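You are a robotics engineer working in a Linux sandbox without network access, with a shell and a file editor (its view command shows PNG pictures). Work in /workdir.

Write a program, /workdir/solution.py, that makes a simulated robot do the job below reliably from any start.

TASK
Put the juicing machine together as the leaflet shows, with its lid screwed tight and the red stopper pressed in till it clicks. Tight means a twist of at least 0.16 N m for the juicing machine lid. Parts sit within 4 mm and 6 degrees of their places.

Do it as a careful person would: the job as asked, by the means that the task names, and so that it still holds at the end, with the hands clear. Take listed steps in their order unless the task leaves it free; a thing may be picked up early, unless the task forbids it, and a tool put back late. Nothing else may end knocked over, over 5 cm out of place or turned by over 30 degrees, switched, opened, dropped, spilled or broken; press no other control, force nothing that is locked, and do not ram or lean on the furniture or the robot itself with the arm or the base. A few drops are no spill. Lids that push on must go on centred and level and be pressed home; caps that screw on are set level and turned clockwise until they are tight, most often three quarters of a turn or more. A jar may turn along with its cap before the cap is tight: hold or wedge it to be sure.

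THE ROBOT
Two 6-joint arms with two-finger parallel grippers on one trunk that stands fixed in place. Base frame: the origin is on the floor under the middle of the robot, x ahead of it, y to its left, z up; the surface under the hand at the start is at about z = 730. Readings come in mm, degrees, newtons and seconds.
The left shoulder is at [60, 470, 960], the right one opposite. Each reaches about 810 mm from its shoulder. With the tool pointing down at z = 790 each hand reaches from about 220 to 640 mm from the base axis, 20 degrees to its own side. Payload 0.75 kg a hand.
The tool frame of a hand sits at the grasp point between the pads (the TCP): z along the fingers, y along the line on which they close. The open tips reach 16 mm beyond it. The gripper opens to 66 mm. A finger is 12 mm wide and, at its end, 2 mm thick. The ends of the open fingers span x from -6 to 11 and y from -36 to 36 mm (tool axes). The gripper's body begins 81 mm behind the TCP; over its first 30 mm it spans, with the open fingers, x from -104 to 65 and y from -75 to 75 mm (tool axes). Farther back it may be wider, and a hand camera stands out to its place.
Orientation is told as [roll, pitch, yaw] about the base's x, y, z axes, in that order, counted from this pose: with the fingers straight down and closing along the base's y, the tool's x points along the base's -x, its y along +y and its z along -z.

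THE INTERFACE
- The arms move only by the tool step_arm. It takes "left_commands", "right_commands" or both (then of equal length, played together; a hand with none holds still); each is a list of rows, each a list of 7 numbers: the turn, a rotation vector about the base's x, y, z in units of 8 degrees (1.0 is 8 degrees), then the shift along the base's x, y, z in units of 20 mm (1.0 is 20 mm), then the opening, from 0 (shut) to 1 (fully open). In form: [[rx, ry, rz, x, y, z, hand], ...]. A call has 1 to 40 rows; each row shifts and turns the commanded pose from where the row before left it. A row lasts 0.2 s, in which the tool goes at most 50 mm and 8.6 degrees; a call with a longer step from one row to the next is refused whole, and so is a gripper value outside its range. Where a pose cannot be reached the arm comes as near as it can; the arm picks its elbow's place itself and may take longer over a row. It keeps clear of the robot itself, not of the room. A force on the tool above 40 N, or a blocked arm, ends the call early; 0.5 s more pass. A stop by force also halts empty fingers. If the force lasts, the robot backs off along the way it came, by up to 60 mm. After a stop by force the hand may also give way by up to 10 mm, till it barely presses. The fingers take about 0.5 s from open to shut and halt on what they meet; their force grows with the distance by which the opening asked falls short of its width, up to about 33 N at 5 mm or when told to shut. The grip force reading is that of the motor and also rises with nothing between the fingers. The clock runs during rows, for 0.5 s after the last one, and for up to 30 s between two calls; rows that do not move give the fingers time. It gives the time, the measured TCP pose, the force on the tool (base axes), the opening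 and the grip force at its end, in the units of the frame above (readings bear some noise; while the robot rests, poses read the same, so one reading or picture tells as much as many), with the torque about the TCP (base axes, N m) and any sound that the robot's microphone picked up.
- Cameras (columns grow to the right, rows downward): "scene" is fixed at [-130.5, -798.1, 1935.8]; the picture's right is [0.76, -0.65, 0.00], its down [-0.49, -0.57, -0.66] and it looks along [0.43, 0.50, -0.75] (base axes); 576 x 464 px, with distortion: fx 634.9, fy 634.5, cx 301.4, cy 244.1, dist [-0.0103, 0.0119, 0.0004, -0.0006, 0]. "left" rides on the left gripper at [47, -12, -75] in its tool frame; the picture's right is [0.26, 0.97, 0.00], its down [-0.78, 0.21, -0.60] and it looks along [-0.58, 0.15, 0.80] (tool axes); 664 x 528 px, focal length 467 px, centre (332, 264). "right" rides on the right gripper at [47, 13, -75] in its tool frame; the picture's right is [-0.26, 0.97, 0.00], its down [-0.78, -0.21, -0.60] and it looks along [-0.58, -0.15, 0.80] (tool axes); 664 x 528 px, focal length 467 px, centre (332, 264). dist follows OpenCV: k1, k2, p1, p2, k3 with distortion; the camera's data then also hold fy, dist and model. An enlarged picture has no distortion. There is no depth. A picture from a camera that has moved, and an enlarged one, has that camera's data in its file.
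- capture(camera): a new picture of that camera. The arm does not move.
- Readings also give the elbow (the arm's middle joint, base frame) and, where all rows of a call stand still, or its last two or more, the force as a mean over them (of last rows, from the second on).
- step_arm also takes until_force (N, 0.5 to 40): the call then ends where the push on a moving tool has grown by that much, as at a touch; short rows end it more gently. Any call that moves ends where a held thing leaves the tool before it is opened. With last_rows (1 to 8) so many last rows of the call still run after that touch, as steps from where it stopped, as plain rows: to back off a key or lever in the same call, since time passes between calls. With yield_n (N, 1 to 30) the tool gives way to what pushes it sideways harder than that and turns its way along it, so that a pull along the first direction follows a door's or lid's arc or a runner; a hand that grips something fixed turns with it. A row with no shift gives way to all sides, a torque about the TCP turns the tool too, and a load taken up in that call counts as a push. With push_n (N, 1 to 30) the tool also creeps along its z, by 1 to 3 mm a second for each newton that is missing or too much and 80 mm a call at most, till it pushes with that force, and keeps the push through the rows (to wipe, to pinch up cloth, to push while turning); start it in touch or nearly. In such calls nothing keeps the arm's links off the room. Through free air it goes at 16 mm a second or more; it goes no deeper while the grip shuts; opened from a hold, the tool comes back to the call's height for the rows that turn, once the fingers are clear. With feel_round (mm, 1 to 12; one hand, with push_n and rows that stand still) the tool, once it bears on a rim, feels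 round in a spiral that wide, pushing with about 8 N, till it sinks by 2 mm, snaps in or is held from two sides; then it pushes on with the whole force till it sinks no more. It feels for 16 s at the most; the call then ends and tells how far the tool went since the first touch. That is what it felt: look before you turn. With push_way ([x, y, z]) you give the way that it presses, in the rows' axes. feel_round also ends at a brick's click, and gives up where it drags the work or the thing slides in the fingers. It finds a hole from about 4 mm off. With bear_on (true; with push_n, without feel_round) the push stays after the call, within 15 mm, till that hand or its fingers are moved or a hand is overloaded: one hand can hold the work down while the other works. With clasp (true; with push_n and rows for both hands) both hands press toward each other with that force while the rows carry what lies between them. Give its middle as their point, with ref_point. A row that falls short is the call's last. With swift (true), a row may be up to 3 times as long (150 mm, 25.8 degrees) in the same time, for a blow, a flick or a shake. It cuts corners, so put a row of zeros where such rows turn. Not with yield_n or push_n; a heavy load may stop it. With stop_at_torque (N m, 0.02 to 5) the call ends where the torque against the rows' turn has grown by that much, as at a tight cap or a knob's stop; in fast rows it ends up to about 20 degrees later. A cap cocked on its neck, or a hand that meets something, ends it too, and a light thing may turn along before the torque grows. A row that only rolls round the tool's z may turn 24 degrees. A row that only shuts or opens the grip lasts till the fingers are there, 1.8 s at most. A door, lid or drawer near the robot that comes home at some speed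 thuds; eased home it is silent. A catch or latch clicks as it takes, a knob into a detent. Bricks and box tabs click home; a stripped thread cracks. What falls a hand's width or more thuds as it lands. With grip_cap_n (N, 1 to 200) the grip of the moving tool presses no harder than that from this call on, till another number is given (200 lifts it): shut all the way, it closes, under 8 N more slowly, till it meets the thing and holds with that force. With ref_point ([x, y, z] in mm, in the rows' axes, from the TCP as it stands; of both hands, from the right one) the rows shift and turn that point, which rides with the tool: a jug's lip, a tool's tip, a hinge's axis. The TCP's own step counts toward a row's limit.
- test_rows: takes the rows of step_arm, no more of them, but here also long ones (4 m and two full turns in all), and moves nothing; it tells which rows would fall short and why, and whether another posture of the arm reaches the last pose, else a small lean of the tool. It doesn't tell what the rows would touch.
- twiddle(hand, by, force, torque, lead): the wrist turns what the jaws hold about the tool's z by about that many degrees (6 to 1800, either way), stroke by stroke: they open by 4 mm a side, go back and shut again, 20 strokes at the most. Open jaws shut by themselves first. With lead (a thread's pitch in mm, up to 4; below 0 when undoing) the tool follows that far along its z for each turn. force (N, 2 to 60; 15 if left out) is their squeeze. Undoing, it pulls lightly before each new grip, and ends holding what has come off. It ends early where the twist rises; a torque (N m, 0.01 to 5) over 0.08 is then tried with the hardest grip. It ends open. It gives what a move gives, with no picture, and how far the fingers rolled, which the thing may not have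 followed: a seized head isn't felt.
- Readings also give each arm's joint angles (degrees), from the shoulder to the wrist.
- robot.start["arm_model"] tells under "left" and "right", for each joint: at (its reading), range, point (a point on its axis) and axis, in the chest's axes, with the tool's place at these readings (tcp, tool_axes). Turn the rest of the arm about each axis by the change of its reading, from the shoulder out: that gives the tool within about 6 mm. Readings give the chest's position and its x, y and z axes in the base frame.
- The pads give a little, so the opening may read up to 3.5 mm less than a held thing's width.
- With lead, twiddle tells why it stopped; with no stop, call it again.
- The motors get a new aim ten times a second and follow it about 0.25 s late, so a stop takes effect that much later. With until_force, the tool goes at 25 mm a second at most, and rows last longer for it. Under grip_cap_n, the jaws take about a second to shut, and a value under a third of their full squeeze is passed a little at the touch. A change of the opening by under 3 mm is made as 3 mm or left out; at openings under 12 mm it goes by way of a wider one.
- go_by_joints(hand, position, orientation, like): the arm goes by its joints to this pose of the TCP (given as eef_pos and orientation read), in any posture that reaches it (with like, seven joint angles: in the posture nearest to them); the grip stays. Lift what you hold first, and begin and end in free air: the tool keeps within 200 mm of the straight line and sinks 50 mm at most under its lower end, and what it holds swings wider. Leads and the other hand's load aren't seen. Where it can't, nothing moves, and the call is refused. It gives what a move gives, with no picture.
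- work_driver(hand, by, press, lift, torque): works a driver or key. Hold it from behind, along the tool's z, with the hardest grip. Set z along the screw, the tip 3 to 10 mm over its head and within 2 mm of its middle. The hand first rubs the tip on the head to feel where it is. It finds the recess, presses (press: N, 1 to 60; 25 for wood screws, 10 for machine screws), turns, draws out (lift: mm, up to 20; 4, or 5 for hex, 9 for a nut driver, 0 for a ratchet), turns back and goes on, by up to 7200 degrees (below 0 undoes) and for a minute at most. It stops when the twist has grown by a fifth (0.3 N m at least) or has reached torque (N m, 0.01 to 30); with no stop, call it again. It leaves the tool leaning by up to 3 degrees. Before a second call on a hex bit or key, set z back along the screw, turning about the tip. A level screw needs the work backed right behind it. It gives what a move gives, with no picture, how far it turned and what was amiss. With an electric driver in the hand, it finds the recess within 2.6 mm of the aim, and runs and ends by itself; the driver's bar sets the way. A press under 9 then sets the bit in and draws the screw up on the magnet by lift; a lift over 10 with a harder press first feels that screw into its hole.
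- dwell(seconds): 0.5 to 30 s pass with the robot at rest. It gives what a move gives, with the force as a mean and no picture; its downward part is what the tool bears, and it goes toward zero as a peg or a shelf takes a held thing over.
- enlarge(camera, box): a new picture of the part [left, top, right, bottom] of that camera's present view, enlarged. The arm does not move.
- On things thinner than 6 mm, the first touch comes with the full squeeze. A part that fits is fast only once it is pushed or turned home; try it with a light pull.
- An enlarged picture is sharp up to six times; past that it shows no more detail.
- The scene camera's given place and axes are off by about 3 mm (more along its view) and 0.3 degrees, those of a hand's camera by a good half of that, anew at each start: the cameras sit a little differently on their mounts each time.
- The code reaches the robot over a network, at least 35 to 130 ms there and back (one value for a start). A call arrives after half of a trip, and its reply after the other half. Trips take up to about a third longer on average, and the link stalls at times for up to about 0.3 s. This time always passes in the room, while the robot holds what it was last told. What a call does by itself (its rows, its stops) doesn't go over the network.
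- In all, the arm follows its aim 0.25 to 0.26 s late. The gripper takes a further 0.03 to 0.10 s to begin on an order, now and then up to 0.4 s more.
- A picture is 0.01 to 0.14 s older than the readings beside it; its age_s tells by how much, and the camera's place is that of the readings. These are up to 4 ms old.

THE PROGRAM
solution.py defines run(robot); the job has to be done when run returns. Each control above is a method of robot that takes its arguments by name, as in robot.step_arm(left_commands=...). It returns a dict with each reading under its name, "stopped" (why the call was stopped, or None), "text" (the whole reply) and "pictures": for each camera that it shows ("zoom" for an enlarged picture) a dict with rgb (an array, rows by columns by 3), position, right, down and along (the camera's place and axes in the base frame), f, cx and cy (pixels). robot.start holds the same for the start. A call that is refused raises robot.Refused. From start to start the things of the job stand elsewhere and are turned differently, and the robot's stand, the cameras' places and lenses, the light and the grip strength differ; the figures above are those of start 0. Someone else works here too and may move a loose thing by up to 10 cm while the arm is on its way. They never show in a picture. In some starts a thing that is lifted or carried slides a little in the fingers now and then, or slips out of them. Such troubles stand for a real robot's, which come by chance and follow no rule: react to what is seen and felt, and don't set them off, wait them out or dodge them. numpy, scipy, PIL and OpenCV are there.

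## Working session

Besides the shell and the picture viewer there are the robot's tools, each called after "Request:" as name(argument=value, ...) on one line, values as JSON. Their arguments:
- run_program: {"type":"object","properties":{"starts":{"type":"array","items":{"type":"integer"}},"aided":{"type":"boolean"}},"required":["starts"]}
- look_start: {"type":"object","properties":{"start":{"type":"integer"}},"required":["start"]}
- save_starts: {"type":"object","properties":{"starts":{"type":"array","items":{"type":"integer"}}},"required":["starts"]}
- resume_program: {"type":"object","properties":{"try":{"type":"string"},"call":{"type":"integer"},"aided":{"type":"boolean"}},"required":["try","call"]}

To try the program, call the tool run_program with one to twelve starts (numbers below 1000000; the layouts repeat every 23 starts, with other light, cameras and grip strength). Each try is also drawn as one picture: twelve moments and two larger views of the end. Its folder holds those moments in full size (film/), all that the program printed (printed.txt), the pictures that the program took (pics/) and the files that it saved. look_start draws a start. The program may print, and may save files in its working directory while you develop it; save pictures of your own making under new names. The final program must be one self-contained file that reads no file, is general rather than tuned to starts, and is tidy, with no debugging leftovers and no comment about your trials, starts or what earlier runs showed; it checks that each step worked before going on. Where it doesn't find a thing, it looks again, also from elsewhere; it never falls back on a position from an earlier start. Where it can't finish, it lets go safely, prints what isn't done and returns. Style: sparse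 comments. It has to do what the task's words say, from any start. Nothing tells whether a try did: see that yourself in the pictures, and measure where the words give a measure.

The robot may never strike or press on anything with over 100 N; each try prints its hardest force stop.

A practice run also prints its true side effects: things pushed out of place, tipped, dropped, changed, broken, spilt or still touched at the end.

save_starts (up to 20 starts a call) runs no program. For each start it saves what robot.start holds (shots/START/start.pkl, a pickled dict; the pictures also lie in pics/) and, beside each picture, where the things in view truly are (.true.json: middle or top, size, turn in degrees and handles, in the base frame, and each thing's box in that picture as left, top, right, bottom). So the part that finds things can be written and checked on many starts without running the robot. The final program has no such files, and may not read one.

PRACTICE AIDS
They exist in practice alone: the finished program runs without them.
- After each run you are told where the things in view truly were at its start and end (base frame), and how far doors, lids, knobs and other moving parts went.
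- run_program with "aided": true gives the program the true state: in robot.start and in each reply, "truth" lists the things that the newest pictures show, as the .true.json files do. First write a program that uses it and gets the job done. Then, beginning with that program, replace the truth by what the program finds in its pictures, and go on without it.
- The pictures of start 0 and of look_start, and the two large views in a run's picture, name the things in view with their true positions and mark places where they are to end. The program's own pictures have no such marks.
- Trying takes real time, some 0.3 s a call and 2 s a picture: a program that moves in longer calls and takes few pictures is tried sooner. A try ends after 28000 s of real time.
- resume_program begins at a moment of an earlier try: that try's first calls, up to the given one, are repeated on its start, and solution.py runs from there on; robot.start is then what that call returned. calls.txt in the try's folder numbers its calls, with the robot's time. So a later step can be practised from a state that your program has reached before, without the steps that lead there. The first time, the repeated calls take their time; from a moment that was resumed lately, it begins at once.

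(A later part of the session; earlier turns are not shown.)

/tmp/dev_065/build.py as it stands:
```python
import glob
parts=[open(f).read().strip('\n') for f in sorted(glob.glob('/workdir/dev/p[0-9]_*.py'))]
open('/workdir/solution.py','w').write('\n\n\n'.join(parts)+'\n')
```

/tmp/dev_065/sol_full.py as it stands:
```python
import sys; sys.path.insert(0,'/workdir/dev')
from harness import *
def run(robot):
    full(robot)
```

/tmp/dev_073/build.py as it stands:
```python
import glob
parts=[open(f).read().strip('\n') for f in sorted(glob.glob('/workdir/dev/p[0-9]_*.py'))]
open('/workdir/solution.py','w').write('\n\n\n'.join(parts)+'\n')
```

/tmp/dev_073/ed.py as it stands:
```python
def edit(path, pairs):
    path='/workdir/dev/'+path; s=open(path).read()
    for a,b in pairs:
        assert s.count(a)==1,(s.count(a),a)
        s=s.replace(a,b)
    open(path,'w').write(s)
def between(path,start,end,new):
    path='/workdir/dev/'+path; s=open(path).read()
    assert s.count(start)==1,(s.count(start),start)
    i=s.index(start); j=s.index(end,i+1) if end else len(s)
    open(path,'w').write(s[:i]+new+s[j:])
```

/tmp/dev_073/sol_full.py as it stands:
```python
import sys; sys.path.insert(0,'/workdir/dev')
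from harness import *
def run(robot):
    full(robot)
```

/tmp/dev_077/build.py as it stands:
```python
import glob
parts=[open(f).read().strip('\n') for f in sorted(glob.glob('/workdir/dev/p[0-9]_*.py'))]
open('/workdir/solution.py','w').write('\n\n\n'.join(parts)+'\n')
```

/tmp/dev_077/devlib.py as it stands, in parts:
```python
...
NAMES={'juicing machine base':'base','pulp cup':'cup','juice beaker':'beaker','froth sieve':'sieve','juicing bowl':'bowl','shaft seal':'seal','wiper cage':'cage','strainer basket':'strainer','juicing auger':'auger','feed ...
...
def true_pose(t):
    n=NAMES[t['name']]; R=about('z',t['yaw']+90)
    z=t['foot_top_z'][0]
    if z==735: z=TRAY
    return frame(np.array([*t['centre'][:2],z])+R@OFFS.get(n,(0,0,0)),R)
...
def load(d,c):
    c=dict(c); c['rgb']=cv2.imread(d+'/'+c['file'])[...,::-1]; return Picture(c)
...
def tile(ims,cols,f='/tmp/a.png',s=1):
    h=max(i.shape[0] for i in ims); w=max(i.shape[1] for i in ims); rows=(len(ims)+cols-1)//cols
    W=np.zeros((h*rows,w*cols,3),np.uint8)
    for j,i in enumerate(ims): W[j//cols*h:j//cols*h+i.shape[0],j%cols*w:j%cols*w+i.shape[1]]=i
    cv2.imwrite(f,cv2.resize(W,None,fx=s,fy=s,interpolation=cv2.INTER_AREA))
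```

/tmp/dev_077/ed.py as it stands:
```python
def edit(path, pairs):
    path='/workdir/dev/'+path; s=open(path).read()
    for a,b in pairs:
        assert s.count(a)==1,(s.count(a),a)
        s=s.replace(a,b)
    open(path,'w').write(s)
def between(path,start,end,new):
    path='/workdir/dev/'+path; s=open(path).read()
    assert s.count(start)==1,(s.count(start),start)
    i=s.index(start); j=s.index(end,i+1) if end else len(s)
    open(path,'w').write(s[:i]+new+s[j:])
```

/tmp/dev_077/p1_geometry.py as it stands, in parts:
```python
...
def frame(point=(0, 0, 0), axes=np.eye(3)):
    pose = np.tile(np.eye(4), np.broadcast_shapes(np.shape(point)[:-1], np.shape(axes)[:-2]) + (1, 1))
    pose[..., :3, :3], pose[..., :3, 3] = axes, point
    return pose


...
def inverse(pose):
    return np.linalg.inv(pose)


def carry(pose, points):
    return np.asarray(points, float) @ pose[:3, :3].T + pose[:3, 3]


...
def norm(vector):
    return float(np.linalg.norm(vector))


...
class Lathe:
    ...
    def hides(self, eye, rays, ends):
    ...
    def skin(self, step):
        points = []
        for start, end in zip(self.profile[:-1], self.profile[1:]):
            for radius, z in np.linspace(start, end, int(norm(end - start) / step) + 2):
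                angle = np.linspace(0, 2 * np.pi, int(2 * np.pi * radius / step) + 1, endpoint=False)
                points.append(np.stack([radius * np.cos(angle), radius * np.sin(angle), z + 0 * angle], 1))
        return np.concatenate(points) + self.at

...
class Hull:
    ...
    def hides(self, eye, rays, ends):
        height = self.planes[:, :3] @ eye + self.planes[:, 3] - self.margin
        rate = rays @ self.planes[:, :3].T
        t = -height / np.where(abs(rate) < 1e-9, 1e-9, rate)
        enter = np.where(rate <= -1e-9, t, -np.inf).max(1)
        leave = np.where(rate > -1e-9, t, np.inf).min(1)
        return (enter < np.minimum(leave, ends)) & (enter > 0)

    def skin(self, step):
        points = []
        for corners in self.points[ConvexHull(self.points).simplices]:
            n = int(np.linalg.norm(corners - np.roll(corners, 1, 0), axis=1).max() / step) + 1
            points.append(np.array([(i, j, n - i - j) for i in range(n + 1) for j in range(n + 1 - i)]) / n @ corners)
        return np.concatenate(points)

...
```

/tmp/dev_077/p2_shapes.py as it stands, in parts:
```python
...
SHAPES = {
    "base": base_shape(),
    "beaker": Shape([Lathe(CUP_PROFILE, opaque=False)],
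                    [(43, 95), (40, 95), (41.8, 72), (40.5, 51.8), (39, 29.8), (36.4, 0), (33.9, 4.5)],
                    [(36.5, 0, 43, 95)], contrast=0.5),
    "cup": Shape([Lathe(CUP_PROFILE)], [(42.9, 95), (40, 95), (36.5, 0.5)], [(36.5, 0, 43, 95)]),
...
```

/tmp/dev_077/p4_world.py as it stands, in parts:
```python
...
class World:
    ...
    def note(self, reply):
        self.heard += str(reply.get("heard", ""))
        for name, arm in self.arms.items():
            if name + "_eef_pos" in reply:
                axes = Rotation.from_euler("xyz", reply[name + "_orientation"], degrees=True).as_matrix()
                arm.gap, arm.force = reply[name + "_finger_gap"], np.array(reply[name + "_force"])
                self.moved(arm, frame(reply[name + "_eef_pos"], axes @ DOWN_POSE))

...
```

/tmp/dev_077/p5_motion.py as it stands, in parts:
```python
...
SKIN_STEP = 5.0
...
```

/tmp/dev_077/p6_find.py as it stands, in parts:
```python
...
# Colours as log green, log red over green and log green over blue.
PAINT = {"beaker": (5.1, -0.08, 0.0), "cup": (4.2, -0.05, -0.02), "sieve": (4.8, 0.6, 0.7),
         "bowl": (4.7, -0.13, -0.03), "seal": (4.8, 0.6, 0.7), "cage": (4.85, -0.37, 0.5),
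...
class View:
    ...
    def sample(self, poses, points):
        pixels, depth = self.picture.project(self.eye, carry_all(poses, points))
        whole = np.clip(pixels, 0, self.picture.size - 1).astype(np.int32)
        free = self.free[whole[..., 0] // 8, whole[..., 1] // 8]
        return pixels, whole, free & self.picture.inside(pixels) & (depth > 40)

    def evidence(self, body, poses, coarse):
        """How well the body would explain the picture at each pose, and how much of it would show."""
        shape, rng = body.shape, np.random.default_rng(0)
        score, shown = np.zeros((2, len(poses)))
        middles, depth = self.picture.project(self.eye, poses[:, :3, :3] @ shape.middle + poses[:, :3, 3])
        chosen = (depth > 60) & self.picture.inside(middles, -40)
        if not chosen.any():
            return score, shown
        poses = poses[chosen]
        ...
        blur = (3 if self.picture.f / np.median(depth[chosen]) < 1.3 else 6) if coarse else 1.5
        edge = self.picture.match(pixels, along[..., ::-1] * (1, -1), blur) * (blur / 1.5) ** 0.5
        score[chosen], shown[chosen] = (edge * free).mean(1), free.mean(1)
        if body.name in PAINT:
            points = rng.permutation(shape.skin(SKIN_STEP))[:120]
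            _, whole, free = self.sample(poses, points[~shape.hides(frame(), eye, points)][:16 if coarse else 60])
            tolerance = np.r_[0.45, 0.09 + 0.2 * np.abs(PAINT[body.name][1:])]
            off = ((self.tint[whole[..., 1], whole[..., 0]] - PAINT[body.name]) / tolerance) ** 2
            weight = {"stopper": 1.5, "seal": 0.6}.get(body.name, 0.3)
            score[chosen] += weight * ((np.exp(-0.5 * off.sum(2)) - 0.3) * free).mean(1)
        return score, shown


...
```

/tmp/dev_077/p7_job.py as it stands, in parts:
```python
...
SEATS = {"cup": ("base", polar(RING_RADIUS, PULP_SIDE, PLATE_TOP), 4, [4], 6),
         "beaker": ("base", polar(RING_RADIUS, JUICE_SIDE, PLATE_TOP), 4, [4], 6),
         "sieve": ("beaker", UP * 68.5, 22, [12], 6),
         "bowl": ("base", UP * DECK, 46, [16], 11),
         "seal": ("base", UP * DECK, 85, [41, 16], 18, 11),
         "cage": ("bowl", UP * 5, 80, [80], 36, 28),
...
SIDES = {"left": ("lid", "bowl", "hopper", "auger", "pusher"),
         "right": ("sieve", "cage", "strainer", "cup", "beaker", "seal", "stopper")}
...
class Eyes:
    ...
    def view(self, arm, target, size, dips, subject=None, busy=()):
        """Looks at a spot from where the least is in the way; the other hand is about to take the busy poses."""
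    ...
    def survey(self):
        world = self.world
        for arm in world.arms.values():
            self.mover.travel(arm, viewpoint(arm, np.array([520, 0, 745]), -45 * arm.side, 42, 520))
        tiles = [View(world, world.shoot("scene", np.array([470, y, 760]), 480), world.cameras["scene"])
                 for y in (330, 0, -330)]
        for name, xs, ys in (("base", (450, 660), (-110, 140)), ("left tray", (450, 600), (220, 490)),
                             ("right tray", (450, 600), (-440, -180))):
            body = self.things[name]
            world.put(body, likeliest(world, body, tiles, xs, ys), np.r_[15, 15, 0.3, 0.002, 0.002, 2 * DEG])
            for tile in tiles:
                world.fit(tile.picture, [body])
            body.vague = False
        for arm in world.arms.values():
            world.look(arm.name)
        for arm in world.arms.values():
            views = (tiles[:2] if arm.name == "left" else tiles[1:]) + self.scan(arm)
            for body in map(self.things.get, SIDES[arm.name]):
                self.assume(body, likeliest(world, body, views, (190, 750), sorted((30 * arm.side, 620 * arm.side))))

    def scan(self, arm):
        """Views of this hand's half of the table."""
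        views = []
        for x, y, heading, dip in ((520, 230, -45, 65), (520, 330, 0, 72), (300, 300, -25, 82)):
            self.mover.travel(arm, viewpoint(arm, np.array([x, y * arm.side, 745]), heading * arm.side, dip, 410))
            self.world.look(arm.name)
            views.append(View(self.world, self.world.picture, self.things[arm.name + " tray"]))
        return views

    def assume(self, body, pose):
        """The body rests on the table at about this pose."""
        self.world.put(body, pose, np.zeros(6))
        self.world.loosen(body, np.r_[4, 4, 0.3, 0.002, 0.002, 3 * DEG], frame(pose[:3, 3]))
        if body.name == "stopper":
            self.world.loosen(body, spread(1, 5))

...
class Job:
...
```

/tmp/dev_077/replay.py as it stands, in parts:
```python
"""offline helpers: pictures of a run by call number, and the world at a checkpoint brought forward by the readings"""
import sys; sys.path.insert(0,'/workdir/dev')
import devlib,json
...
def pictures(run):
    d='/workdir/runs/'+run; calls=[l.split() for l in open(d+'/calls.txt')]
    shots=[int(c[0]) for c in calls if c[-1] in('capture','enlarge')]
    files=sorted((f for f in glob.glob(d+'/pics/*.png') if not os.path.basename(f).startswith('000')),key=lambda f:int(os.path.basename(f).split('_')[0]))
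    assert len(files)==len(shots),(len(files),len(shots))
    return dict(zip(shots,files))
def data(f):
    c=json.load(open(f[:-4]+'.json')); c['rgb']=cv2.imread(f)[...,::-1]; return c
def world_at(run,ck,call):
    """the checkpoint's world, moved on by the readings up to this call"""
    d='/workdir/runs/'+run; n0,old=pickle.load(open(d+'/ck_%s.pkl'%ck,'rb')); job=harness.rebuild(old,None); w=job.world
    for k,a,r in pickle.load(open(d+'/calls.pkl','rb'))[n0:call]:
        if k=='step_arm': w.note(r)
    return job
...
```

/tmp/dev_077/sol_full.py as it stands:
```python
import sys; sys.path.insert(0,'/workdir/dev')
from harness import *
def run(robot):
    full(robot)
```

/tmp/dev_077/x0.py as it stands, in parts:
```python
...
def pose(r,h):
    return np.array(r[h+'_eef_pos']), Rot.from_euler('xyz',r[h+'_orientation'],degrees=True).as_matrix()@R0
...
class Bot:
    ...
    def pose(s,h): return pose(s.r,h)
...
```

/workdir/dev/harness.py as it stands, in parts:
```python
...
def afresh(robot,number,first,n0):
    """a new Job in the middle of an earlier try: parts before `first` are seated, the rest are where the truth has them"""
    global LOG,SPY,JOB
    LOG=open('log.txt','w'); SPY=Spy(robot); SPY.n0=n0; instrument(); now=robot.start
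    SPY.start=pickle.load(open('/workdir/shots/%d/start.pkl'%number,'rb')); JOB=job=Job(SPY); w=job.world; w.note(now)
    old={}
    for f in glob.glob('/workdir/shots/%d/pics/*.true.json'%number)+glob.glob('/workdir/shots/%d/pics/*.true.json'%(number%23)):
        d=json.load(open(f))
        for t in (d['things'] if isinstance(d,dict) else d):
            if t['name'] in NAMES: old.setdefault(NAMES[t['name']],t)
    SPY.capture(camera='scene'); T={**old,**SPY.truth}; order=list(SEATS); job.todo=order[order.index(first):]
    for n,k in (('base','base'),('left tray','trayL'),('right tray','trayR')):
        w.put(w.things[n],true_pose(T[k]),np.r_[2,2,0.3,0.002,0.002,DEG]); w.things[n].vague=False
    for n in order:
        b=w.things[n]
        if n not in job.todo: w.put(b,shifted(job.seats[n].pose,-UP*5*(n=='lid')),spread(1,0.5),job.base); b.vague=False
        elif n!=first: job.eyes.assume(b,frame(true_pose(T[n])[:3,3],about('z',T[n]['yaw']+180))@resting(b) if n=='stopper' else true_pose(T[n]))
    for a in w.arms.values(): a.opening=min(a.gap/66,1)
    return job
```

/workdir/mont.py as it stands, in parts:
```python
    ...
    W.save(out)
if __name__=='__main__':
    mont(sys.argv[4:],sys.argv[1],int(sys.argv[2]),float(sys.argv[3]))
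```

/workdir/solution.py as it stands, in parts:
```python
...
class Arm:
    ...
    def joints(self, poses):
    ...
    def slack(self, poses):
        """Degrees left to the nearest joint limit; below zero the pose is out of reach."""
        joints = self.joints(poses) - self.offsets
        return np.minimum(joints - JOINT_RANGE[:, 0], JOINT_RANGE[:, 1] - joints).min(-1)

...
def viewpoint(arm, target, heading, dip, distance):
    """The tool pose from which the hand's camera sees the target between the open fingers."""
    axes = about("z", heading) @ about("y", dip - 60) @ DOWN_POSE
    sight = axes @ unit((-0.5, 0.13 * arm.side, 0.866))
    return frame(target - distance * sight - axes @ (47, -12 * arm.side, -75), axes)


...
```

```bash
cd /workdir; cat > dev/sv.py <<'EOF'
"""replays the survey of logged runs offline: python3 dev/sv.py dirs..."""
import sys; sys.path.insert(0,'/workdir/dev')
import devlib,json,re
from devlib import *
from replay import pictures,data
class Tape:
    class Refused(Exception): pass
    def __init__(s,run):
        d='/workdir/runs/'+run; s.calls=pickle.load(open(d+'/calls.pkl','rb')); s.files=pictures(run); s.i=0
        k=next(i for i,c in enumerate(s.calls) if c[0]=='capture')
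        s.start=dict([c for c in s.calls[:k] if c[0]=='step_arm'][-1][2])
        s.start['pictures']={'scene':data(d+'/pics/000_scene.png'),'left':data(s.files[k+1]),'right':data(s.files[k+2])}
    def moves(s):
        while s.calls[s.i][0]=='step_arm': s.i+=1
        return s.calls[s.i-1][2]
    def capture(s,camera,key=None):
        s.moves(); assert s.calls[s.i][1]['camera']==camera; s.i+=1
        return {'pictures':{key or camera:data(s.files[s.i])}}
    def enlarge(s,camera,box): return s.capture(camera,'zoom')
def truth(n):
    T={}
    for f in glob.glob('/workdir/shots/%d/pics/*.true.json'%(n%23)):
        d=json.load(open(f))
        for t in (d['things'] if isinstance(d,dict) else d):
            if t['name'] in NAMES: T[NAMES[t['name']]]=t
    return T
def survey(run):
    tape=Tape(run); job=Job(tape); job.mover.travel=lambda arm,pose:job.world.note(tape.moves())
    seen={}; real=devlib.likeliest
    def spy(world,body,views,*a): seen[body.name]=views; return real(world,body,views,*a)
    devlib.likeliest=spy
    try: job.eyes.survey()
    finally: devlib.likeliest=real
    return job,seen,truth(int(run.split('start')[1]))
def tint(view,body,pose):
    eye=carry(inverse(pose),view.eye[:3,3]); pts=body.shape.skin(SKIN_STEP)[::7]; pts=pts[~body.shape.hides(frame(),eye,pts)]
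    _,whole,free=view.sample(pose[None],pts); t=view.tint[whole[0,:,1],whole[0,:,0],0][free[0]]
    return np.median(t) if free.mean()>0.5 else np.nan
if __name__=='__main__':
  for run in sys.argv[1:]:
    run=run.rstrip('/').split('/')[-1]
    try: job,seen,T=survey(run)
    except Exception as e: print(run,'ERR',repr(e)[:80]); continue
    off={n:norm((job.things[n].middle-T[n]['centre'])[:2]) for n in SEATS if n in T and n!='bowl'}
    out=[]
    for n in ('cup','beaker'):
        if n not in T: continue
        b=min((job.things[k] for k in('cup','beaker')),key=lambda b:norm(b.middle-T[n]['centre']))
        out.append(n+' '+' '.join('%.1f'%tint(v,job.things[n],b.pose) for v in seen[n]))
    print(run,' | '.join(out),'WRONG' if max(off.values())>12 else '',{n:round(v) for n,v in off.items() if v>12} or '',flush=True)
EOF
export OMP_NUM_THREADS=1 OPENBLAS_NUM_THREADS=1; for d in runs/0[5-7]*_start*; do [ -f $d/calls.pkl ] && head -1 $d/log.txt | grep -q "#0 SURVEY" && echo $d; done > /tmp/surveys.txt; wc -l /tmp/surveys.txt; time python3 dev/sv.py runs/077_start216
```

```text
63 /tmp/surveys.txt
077_start216 cup nan nan nan nan nan | beaker 5.3 5.3 5.0 5.2 5.3 WRONG {'cup': 200, 'beaker': 201}
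real	0m13.319s
user	0m12.812s
sys	0m0.432s
```

```bash
cd /workdir; sed -n '/^class Hull/,$p' dev/p1_geometry.py; python3 - <<'EOF'
import sys; sys.path.insert(0,'/workdir/dev')
from devlib import *
for n,s in SHAPES.items():
    p=s.skin(SKIN_STEP); print(n,len(p),[round((~s.hides(frame(),np.array(e,float),p)).mean(),2) for e in((300,0,300),(100,0,400),(1000,0,1200))])
EOF
```

```text
class Hull:
    """A convex solid."""

    def __init__(self, points, margin=0.0):
        self.points = np.array(points, float)
        self.planes = np.unique(ConvexHull(self.points).equations.round(5), axis=0)
        self.margin = margin
        self.opaque = True

    def hides(self, eye, rays, ends):
        height = self.planes[:, :3] @ eye + self.planes[:, 3] - self.margin
        rate = rays @ self.planes[:, :3].T
        t = -height / np.where(abs(rate) < 1e-9, 1e-9, rate)
        enter = np.where(rate <= -1e-9, t, -np.inf).max(1)
        leave = np.where(rate > -1e-9, t, np.inf).min(1)
        return (enter < np.minimum(leave, ends)) & (enter > 0)

    def skin(self, step):
        points = []
        for corners in self.points[ConvexHull(self.points).simplices]:
            n = int(np.linalg.norm(corners - np.roll(corners, 1, 0), axis=1).max() / step) + 1
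            points.append(np.array([(i, j, n - i - j) for i in range(n + 1) for j in range(n + 1 - i)]) / n @ corners)
        return np.concatenate(points)

    def corners(self):
        return self.points


def box(xs, ys, zs, angle=0.0):
    return np.array([[x, y, z] for x in xs for y in ys for z in zs], float) @ about("z", angle).T


def box_edges(xs, ys, zs, angle=0.0):
    points = box(xs, ys, zs, angle)
    pairs = [(0, 4), (1, 5), (2, 6), (3, 7), (4, 5), (6, 7), (4, 6), (5, 7)]
    return [points[list(pair)] for pair in pairs]


class Shape:
    """Solids, and the edges that show in pictures: rings, straight lines and outlines of cones.

    A ring is (radius, height[, x, y[, from angle, to angle]]), a cone (r0, z0, r1, z1[, x, y]).
    The contrast is below one for clear and glossy things, whose edges show only in part.
    """

    def __init__(self, solids, rings=(), cones=(), lines=(), contrast=1.0):
        self.solids, self.contrast = solids, contrast
        self.rings = [tuple(ring) + (0, 0, 0, 360)[len(ring) - 2:] for ring in rings]
        self.cones = [tuple(cone) + (0, 0)[len(cone) - 4:] for cone in cones]
        self.lines = [np.array(line[i:i + 2], float) for line in lines for i in range(len(line) - 1)]
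        self.corners = np.concatenate([solid.corners() for solid in solids])
        self.middle = (self.corners.min(0) + self.corners.max(0)) / 2
        self.size = np.linalg.norm(self.corners - self.middle, axis=1).max()
        self.height = self.corners[:, 2].max()
        self.radius = np.hypot(*self.corners[:, :2].T).max()
        self.skins = {}

    def edges(self, eye, step):
        """Points about one step apart on all edges seen from the eye, with tangents and edge numbers."""
        pieces = []
        for radius, z, x, y, first, last in self.rings:
            count = max(int((last - first) * DEG * radius / step), int((last - first) / 24), 2)
            angle = (first + (np.arange(count) + 0.5) / count * (last - first)) * DEG
            cos, sin = np.cos(angle), np.sin(angle)
            pieces.append((np.stack([x + radius * cos, y + radius * sin, z + 0 * cos], 1),
                           np.stack([-sin, cos, 0 * cos], 1)))
        lines = list(self.lines)
        for r0, z0, r1, z1, x, y in self.cones:
            away = eye[:2] - (x, y)
            ratio = (r0 + (r1 - r0) / (z1 - z0) * (eye[2] - z0)) / max(norm(away), 1e-6)
            for side in (-1, 1):
                angle = bearing(away) + side * np.arccos(np.clip(ratio, -1, 1)) / DEG
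                ends = np.array([polar(r0, angle, z0), polar(r1, angle, z1)]) + (x, y, 0)
                lines.append(ends if abs(ratio) < 0.97 else ends[[0, 0]])
        for start, end in lines:
            count = int(norm(end - start) / step)
            along = (np.arange(count)[:, None] + 0.5) / max(count, 1)
            pieces.append((start + along * (end - start), np.tile(unit(end - start), (count, 1))))
        numbers = np.concatenate([np.full(len(piece[0]), i) for i, piece in enumerate(pieces)])
        return np.concatenate([p[0] for p in pieces]), np.concatenate([p[1] for p in pieces]), numbers

    def hides(self, pose, eye, points, slack=2.5):
        """Which of the points this shape hides from the eye."""
        back = inverse(pose)
        eye = carry(back, eye)
        rays = carry(back, points) - eye
        length = np.linalg.norm(rays, axis=1)
        along = np.clip(rays @ (self.middle - eye) / length ** 2, 0, 1)
        near = np.linalg.norm(eye + along[:, None] * rays - self.middle, axis=1) < self.size + 5
        hidden = np.zeros(len(points), bool)
        if near.any():
            for solid in self.solids:
                if solid.opaque:
                    hidden[near] |= solid.hides(eye, rays[near], 1 - slack / length[near])
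        return hidden

    def skin(self, step):
        """Points about one step apart all over the surface."""
        if step not in self.skins:
            points = np.concatenate([solid.skin(step) for solid in self.solids])
            self.skins[step] = points[np.unique(np.round(points / (0.8 * step)), axis=0, return_index=True)[1]]
        return self.skins[step]
base 10369 [np.float64(0.28), np.float64(0.22), np.float64(0.34)]
beaker 2137 [np.float64(1.0), np.float64(1.0), np.float64(1.0)]
cup 2137 [np.float64(0.34), np.float64(0.46), np.float64(0.38)]
sieve 1002 [np.float64(0.42), np.float64(0.49), np.float64(0.4)]
bowl 4224 [np.float64(0.92), np.float64(0.93), np.float64(0.92)]
seal 213 [np.float64(0.5), np.float64(0.51), np.float64(0.5)]
cage 1601 [np.float64(0.71), np.float64(0.55), np.float64(0.7)]
strainer 2013 [np.float64(0.39), np.float64(0.43), np.float64(0.4)]
auger 797 [np.float64(0.51), np.float64(0.38), np.float64(0.52)]
lid 2174 [np.float64(0.82), np.float64(0.74), np.float64(0.82)]
hopper 1054 [np.float64(0.55), np.float64(0.44), np.float64(0.5)]
pusher 722 [np.float64(0.45), np.float64(0.31), np.float64(0.45)]
stopper 114 [np.float64(0.55), np.float64(0.47), np.float64(0.56)]
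tray 14940 [np.float64(0.5), np.float64(0.49), np.float64(0.5)]
```

```bash
cd /workdir; cat > /tmp/t.py <<'EOF'
import sys; sys.path.insert(0,'/workdir/dev')
from sv import *
job,seen,T=survey('077_start216')
for n in('cup','beaker'): print(n,job.things[n].middle,T[n]['centre'])
ims=[]
for v in seen['cup']:
    row=[]
    for n in('cup','beaker'):
        for at in('cup','beaker'):
            p=true_pose(T[at]); s,sh=v.evidence(job.things[n],p[None],False); row.append('%s@%s %.2f/%.2f'%(n,at,s[0],sh[0]))
    print(row); ims.append(v.picture.rgb[...,::-1])
tile(ims,3,'/tmp/a.png',0.7)
EOF
python3 /tmp/t.py
```

```text
cup [ 482.  -278.5  782.5] [478.0, -476.0, 782.0]
beaker [ 476.5 -478.   782.5] [483.0, -276.0, 782.0]
['cup@cup 0.03/0.10', 'cup@beaker 0.20/1.00', 'beaker@cup 0.01/0.10', 'beaker@beaker 0.28/1.00']
['cup@cup 0.07/0.20', 'cup@beaker 0.19/1.00', 'beaker@cup 0.04/0.32', 'beaker@beaker 0.28/1.00']
['cup@cup 0.05/0.36', 'cup@beaker 0.24/1.00', 'beaker@cup 0.02/0.40', 'beaker@beaker 0.33/1.00']
['cup@cup 0.12/0.45', 'cup@beaker 0.26/1.00', 'beaker@cup 0.06/0.42', 'beaker@beaker 0.35/1.00']
['cup@cup 0.00/0.00', 'cup@beaker 0.25/1.00', 'beaker@cup 0.00/0.00', 'beaker@beaker 0.34/1.00']
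```

View /tmp/a.png

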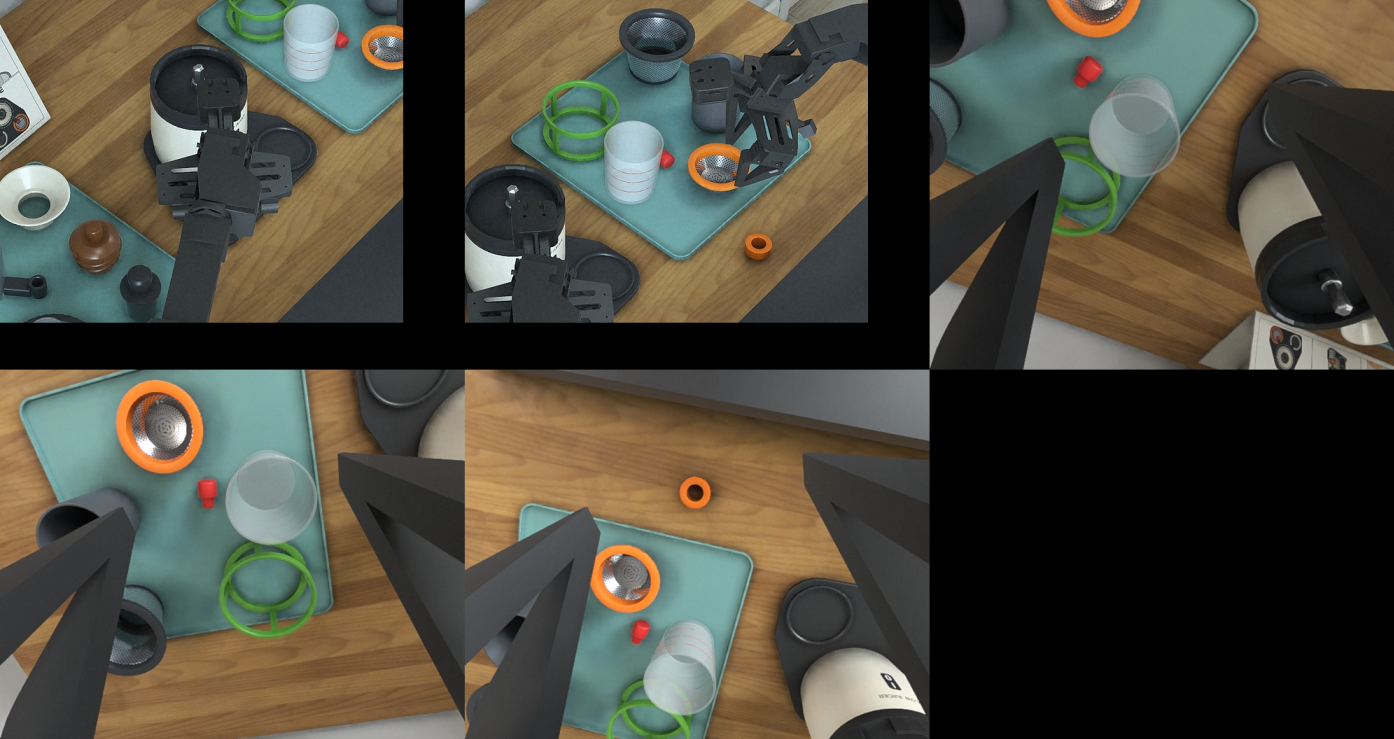

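```bash
cd /workdir; export OMP_NUM_THREADS=1 OPENBLAS_NUM_THREADS=1; sed -i 's/free.mean()>0.5/free.mean()>0.3/' dev/sv.py; cat /tmp/surveys.txt | xargs -P2 -n4 python3 dev/sv.py > /tmp/sv0.txt 2>&1; sort /tmp/sv0.txt | cut -c1-150
```

```text
052_start106 ERR AssertionError((0, 68))
052_start111 ERR AssertionError((0, 224))
052_start112 ERR AssertionError((0, 335))
052_start113 ERR AssertionError((0, 321))
052_start114 ERR AssertionError((0, 350))
052_start115 ERR AssertionError((0, 352))
052_start116 ERR AssertionError((0, 380))
052_start117 ERR AssertionError((0, 425))
052_start118 ERR AssertionError((0, 340))
052_start119 ERR AssertionError((0, 338))
055_start106 ERR AssertionError((0, 337))
055_start111 ERR AssertionError((0, 324))
055_start120 ERR AssertionError((0, 28))
055_start121 ERR AssertionError((0, 337))
055_start122 ERR AssertionError((0, 347))
055_start123 ERR AssertionError((0, 329))
055_start124 ERR AssertionError((0, 342))
055_start125 ERR AssertionError((0, 344))
055_start126 ERR AssertionError((0, 379))
055_start127 ERR AssertionError((0, 420))
059_start133 cup nan 4.2 4.1 4.2 4.3 | beaker 5.0 5.0 4.8 4.8 4.9  
062_start1 cup 4.5 4.4 4.4 4.4 4.3 | beaker 5.2 5.1 5.0 nan 5.0 WRONG {'auger': 13, 'lid': 14, 'hopper': 13, 'pusher': 12}
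062_start133 cup nan 4.2 4.2 4.2 4.3 | beaker 5.0 5.0 4.8 4.8 4.9  
062_start14 cup nan 4.2 nan 4.2 nan | beaker 5.1 5.1 4.9 4.9 4.9  
062_start2 cup 4.2 4.1 4.3 4.1 4.2 | beaker 4.9 4.9 4.9 nan 4.9  
062_start4 cup 4.5 4.5 4.5 4.4 nan | beaker 5.2 5.2 5.1 5.1 5.1  
062_start5 cup 4.2 4.2 4.3 4.0 4.1 | beaker 4.9 4.9 4.9 nan 4.8  
063_start138 cup 4.3 4.2 nan 4.2 nan | beaker 5.1 5.0 5.0 5.1 5.1  
063_start141 cup nan 4.7 4.6 4.7 nan | beaker 5.4 5.4 5.2 5.3 5.2  
063_start145 cup 4.6 4.6 4.6 4.4 4.5 | beaker 5.3 5.3 5.1 nan 5.2  
063_start146 cup nan 4.5 4.6 nan nan | beaker 5.4 5.3 5.1 5.1 5.1 WRONG {'cup': 199, 'beaker': 202}
063_start149 cup 4.7 4.7 3.8 4.2 4.7 | beaker 5.5 5.5 5.1 nan 5.1 WRONG {'stopper': 13}
063_start150 cup 4.4 4.4 4.4 4.2 4.4 | beaker 5.3 5.3 5.0 nan 5.1  
063_start154 cup 4.6 4.6 4.3 4.2 4.4 | beaker 5.6 5.6 5.1 nan 5.3  
063_start156 cup 4.5 4.5 4.5 4.5 4.5 | beaker 5.2 5.2 5.1 5.1 5.2  
063_start157 cup nan 4.3 4.0 4.3 nan | beaker 5.0 5.0 4.9 5.0 4.9  
063_start159 cup nan 4.3 4.4 4.5 nan | beaker 5.0 5.1 4.9 5.0 4.8  
064_start138 cup 4.2 4.2 nan 4.2 nan | beaker 5.1 5.0 5.0 5.1 5.1  
064_start146 cup nan 4.6 4.6 nan nan | beaker 5.4 5.3 5.1 5.1 5.1  
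064_start150 cup 4.4 4.4 4.3 4.3 4.4 | beaker 5.3 5.3 5.0 nan 5.1  
064_start158 cup nan 4.3 4.0 4.2 nan | beaker 5.1 5.1 5.0 5.0 5.0  
064_start159 cup nan 4.3 4.4 4.5 nan | beaker 5.0 5.1 4.9 5.0 4.8  
064_start160 cup 4.4 4.3 4.3 4.4 nan | beaker 5.1 5.1 4.9 5.0 4.9 WRONG {'stopper': 17}
070_start1 cup 4.4 4.4 4.4 4.4 4.3 | beaker 5.2 5.1 5.0 5.0 5.0 WRONG {'auger': 13, 'lid': 14, 'hopper': 13, 'pusher': 12}
070_start2 cup 4.2 4.1 4.3 4.1 4.2 | beaker 4.9 4.9 4.9 nan 4.9  
071_start1 cup 4.5 4.4 4.4 4.4 4.3 | beaker 5.2 5.1 5.0 5.0 5.0 WRONG {'auger': 13, 'lid': 14, 'hopper': 13, 'pusher': 12}
071_start2 cup 4.2 4.1 4.3 4.1 4.2 | beaker 4.9 4.9 4.9 nan 4.9  
071_start3 cup 4.3 4.3 4.2 4.3 nan | beaker 5.2 5.2 4.9 5.0 5.0  
071_start4 cup 4.5 4.5 4.5 4.4 nan | beaker 5.2 5.2 5.1 5.1 5.1  
071_start5 cup 4.2 4.2 4.3 4.1 4.1 | beaker 4.9 4.9 4.9 nan 4.8  
071_start6 cup nan 4.4 4.5 4.7 nan | beaker 5.1 5.1 5.1 5.2 5.1  
071_start7 cup nan 4.2 4.4 4.2 4.3 | beaker 5.0 5.0 4.9 4.8 4.9  
071_start8 cup nan 4.2 4.3 nan nan | beaker 5.1 5.1 5.2 5.1 5.1  
077_start211 cup nan 4.1 4.2 4.3 nan | beaker 4.8 4.8 4.9 4.9 5.0  
077_start212 cup 4.5 4.5 4.6 4.4 4.5 | beaker 5.3 5.2 5.2 nan 5.2  
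077_start213 cup nan 4.3 4.3 4.4 nan | beaker 5.1 5.1 5.0 4.9 5.0  
077_start214 cup 4.3 4.3 4.3 4.1 4.2 | beaker 5.1 5.1 4.9 nan 4.9  
077_start215 cup nan 4.4 4.3 nan nan | beaker 5.1 5.1 5.0 5.0 5.0  
077_start216 cup nan 4.4 4.5 4.7 nan | beaker 5.3 5.3 5.0 5.2 5.3 WRONG {'cup': 200, 'beaker': 201}
077_start217 cup nan 4.5 4.3 nan nan | beaker 5.4 5.4 5.1 5.2 5.3 WRONG {'cup': 195, 'beaker': 204}
077_start218 cup 4.4 4.4 4.1 4.2 4.6 | beaker 5.1 5.2 5.2 nan 5.2 WRONG {'stopper': 18}
077_start219 cup nan 4.3 4.3 4.4 4.4 | beaker 5.1 5.1 4.9 nan 5.1  
077_start220 cup nan 4.3 nan 4.4 nan | beaker 5.2 5.2 5.0 5.0 5.0  
```

```bash
cd /workdir; cat > /tmp/e.py <<'EOF'
import sys; sys.path.insert(0,'/workdir/dev')
from ed import *
edit('p6_find.py',[
('"cup": (4.2, -0.05, -0.02)','"cup": (4.3, -0.05, -0.02)'),
('''    def evidence(self, body, poses, coarse):''','''    def shades(self, body):
        """The brightness all over the body, as far as it shows."""
        _, whole, free = self.sample(body.pose[None], body.shape.skin(SKIN_STEP))
        return self.tint[whole[..., 1], whole[..., 0], 0][free]

    def evidence(self, body, poses, coarse):'''),
('{"stopper": 1.5, "seal": 0.6}','{"stopper": 1.5, "seal": 0.6, "cup": 0.45}'),
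])
edit('p7_job.py',[
('''sorted((30 * arm.side, 620 * arm.side))))
''','''sorted((30 * arm.side, 620 * arm.side))))
            if "cup" in SIDES[arm.name]:
                self.tell_apart(self.things["cup"], self.things["beaker"], views)

    def tell_apart(self, dark, light, views):
        """Sorts out two parts that have the same outline."""
        shades = [np.median(np.concatenate([view.shades(body) for view in views])) for body in (dark, light)]
        if shades[0] > shades[1]:
            for body, pose in ((dark, light.pose), (light, dark.pose)):
                self.assume(body, pose)
'''),
])
EOF
python3 /tmp/e.py; export OMP_NUM_THREADS=1 OPENBLAS_NUM_THREADS=1; grep -v -E "05[25]_" /tmp/surveys.txt | xargs -P2 -n4 python3 dev/sv.py 2>&1 | sort | grep -E "WRONG|ERR" | cut -c1-170
grep -B9 -A9 "#421 *!!" runs/077_start216/log.txt | grep -v look | cut -c1-170;  echo; grep -B12 -A22 "#472 *!!" runs/077_start217/log.txt | grep -v look | cut -c1-170; echo; grep -E "auger" runs/077_start218/log.txt | grep -v look | tail -6 | cut -c1-170
```

```text
062_start1 cup 4.5 4.4 4.4 4.4 4.3 | beaker 5.2 5.1 5.0 nan 5.0 WRONG {'auger': 13, 'lid': 14, 'hopper': 13, 'pusher': 12}
063_start149 cup 4.7 4.7 3.8 4.2 4.7 | beaker 5.5 5.5 5.1 nan 5.1 WRONG {'stopper': 13}
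064_start160 cup 4.4 4.3 4.3 4.4 nan | beaker 5.1 5.1 4.9 5.0 4.9 WRONG {'stopper': 17}
070_start1 cup 4.4 4.4 4.4 4.4 4.3 | beaker 5.2 5.1 5.0 5.0 5.0 WRONG {'auger': 13, 'lid': 14, 'hopper': 13, 'pusher': 12}
071_start1 cup 4.5 4.4 4.4 4.4 4.3 | beaker 5.2 5.1 5.0 5.0 5.0 WRONG {'auger': 13, 'lid': 14, 'hopper': 13, 'pusher': 12}
077_start218 cup 4.4 4.4 4.1 4.2 4.6 | beaker 5.1 5.2 5.2 nan 5.2 WRONG {'stopper': 18}
 442 #412    reach right [-0.5 -0.4 -0.6] [-0.4  0.4  0.2]
 443 #413    strain -3.0 z 194.2 [-0.1  0.1] [-1.6 -1.5  0.3]
 444 #414    strain -4.5 z 189.6 [1.  1.1] [-1.7 -1.8  0.2]
 445 #415    strain -6.0 z 185.5 [0.6 1.4] [0.6 0.1 4.2]
 447 #416    strain -7.5 z 181.5 [0.3 1.7] [-1.8 -2.4  7.4]
 448 #417    strain -9.0 z 179.8 [0.3 1.5] [ 0.5 -1.  12.8]
 449 #418    strain -10.5 z 176.7 [0.3 1.6] [-0.6 -1.4 15.3]
 450 #419    strain -12.0 z 176.5 [0.2 1.7] [-3.7 -5.2 19.2]
 451 #420    strain -13.5 z 176.3 [0.2 1.7] [-4.4 -5.3 21. ]
 453 #421    !! step_arm stopped in row 3 (right hand): the force on the tool passed its limit at 40 N (the readings are from after the stop); the commanded pose is now t
 453 #421    strain -15.0 z 172.8 [0.4 2. ] [1.3 0.6 2.5]
 456 #423  LOCATE seal
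 456 #426   free seal 0.79 in base [0.6 0. ] z 140.3 off 0.5 z 0.3 tilt 0.4 | true in base [ 2.6 -0.2] z [140. 159.] tilt 0 yaw 32
 456 #426  PRESS seal
 456 #426  WATCH left seal

 495 #462   free strainer 0.72 in base [ 282.7 -396.8] z 5.2 | true in base [ 288.7 -393.2] z [ 5. 79.] tilt 0 yaw 2
 497 #463    jaws 27 -> 27.0 0.1
 499 #464    reach right [-1.  -0.9 -0.1] [-0.1 -0.2 -0.3]
 499 #466   free strainer 0.72 in base [ 282.7 -396.8] z 5.3 | true in base [ 288.7 -393.2] z [ 5. 79.] tilt 0 yaw 2
 501 #467    reach right [ 0.9 -0.6 -0.6] [ 0.1 -0.2  0.1]
 502 #468    jaws 0 -> 10.7 25.9
 504 #471   held strainer 0.72 in base [ 283.8 -397. ] z 34.3 F [ 0.1 -0.8 -4.1] | true in base [ 289.8 -394.1] z [ 33. 109.] tilt 1 yaw 5
 504 #471  LOWER right
 506 #472    !! step_arm stopped in row 7 (right hand): the held thing left the tool; the commanded pose is now the measured one []
 506 #472 SAY setback: the right arm was stopped in row 7 (right hand): the held thing left the tool; the commanded pose is now the measured one check:246 < travel:241 < 
 507 #473  DROPPED right
 507 #473  RELEASE right
 509 #474    jaws 27 -> 27.0 0.1
 511 #475 INSTALL strainer
 511 #475  INSPECT strainer
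 512 #476    jaws 66.0 -> 66.0 0.0
 519 #479   refind strainer 1.00 [ 599. -355.  771.] tilt 0 shares [0.72 0.71] ev [(0.66, 1.0), (0.6, 1.0)] n [295, 345] | true [599.0, -349.0, 772.0] 0
 526 #483   SPOT strainer 0.68 ev 0.65/1.00 [ 598. -355.  772.] tilt 0 miss 6 true tilt 0 
 526 #483  choose strainer cost 10.1 z at pick [ 0.17  0.57 -0.81] put [ 0.58 -0.05 -0.81] [317.  -2. 951.]
 526 #483  WATCH left strainer
 526 #484  PICK right strainer
 526 #484  APPROACH right strainer
 530 #487   free strainer 0.72 in base [ 261.1 -297.9] z 5.1 | true in base [ 265.8 -294.6] z [ 5. 79.] tilt 0 yaw 10
 532 #488    jaws 27 -> 27.0 0.0
 534 #489    reach right [0.4 1.2 1.3] [ 0.3 -0.  -0.3]

 638 #533   held auger 0.59 in base [-1.1  0.5] z 191.0 off 1.9 z 31.0 tilt 1.9 F [ 1.4 -1.5 -4.1] | true in base [1.6 0. ] z [189. 271.] tilt 1 yaw 61
 655 #551   held auger 0.66 in base [-0.4 -0.7] z 160.1 off 0.6 z 0.1 tilt 1.9 F [ 0.4  1.7 -3.4] | true in base [1.6 0. ] z [158. 241.] tilt 1 yaw 61
 659 #553  LOCATE auger
 659 #556   free auger 0.87 in base [-0.2 -0.6] z 159.9 off 0.6 z -0.1 tilt 1.3 | true in base [1.6 0. ] z [158. 240.] tilt 1 yaw 61
 659 #556   TRUTH auger: true in base [1.6 0. ] z [158. 240.] tilt 1 yaw 61;
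 659 #556 CHECKPOINT auger
```

```bash
cd /workdir; grep -n "tell_apart" dev/p7_job.py; grep -n "def shades" dev/p6_find.py; grep -n "for x, y, heading, dip in" dev/p7_job.py; cat > /tmp/e.py <<'EOF'
import sys; sys.path.insert(0,'/workdir/dev')
from ed import *
edit('p7_job.py',[
('((520, 230, -45, 65), (520, 330, 0, 72), (300, 300, -25, 82))','((520, 230, -45, 65), (520, 330, 0, 72), (500, 480, 0, 72), (300, 300, -25, 82))'),
])
EOF
python3 /tmp/e.py; python3 dev/build.py; python3 - <<'EOF'
import sys; sys.path.insert(0,'/workdir/dev')
from sv import *
job=Job(Tape('077_start216'))
for arm in job.arms.values():
    for x,y,h,d in ((520,330,0,72),(500,480,0,72)):
        p=viewpoint(arm,np.array([x,y*arm.side,745]),h*arm.side,d,410); print(arm.name,p[:3,3].round(),arm.joints(p).round(),arm.slack(p).round())
EOF
awk 'length>120{print FILENAME": "FNR": "length}' solution.py; ls runs | tail -3
```

```text
161:                self.tell_apart(self.things["cup"], self.things["beaker"], views)
163:    def tell_apart(self, dark, light, views):
40:    def shades(self, body):
173:        for x, y, heading, dip in ((520, 230, -45, 65), (520, 330, 0, 72), (300, 300, -25, 82)):
left [ 425.  289. 1049.] [-24.  28.  59.  -5. 104. -25.] 18.0
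left [ 405.  439. 1049.] [ -5.  17.  75.  -1. 100.  -5.] 22.0
right [ 425. -289. 1049.] [ 24.  28.  59.   5. 104.  25.] 18.0
right [ 405. -439. 1049.] [  5.  17.  75.   1. 100.   5.] 22.0
077_start218
077_start219
077_start220
```

```bash
cd /workdir; python3 dev/build.py; cp solution.py /tmp/solution_078.py; rm -rf /tmp/dev_078; cp -r dev /tmp/dev_078; cp dev/sol_full.py solution.py; rm -rf runs/05[25]_start*/o0*.jpg runs/07[01]_start*/o0*.jpg; df -h /workdir | tail -1
```

```text
/dev/vda        252G   31G   51G  39% /
```

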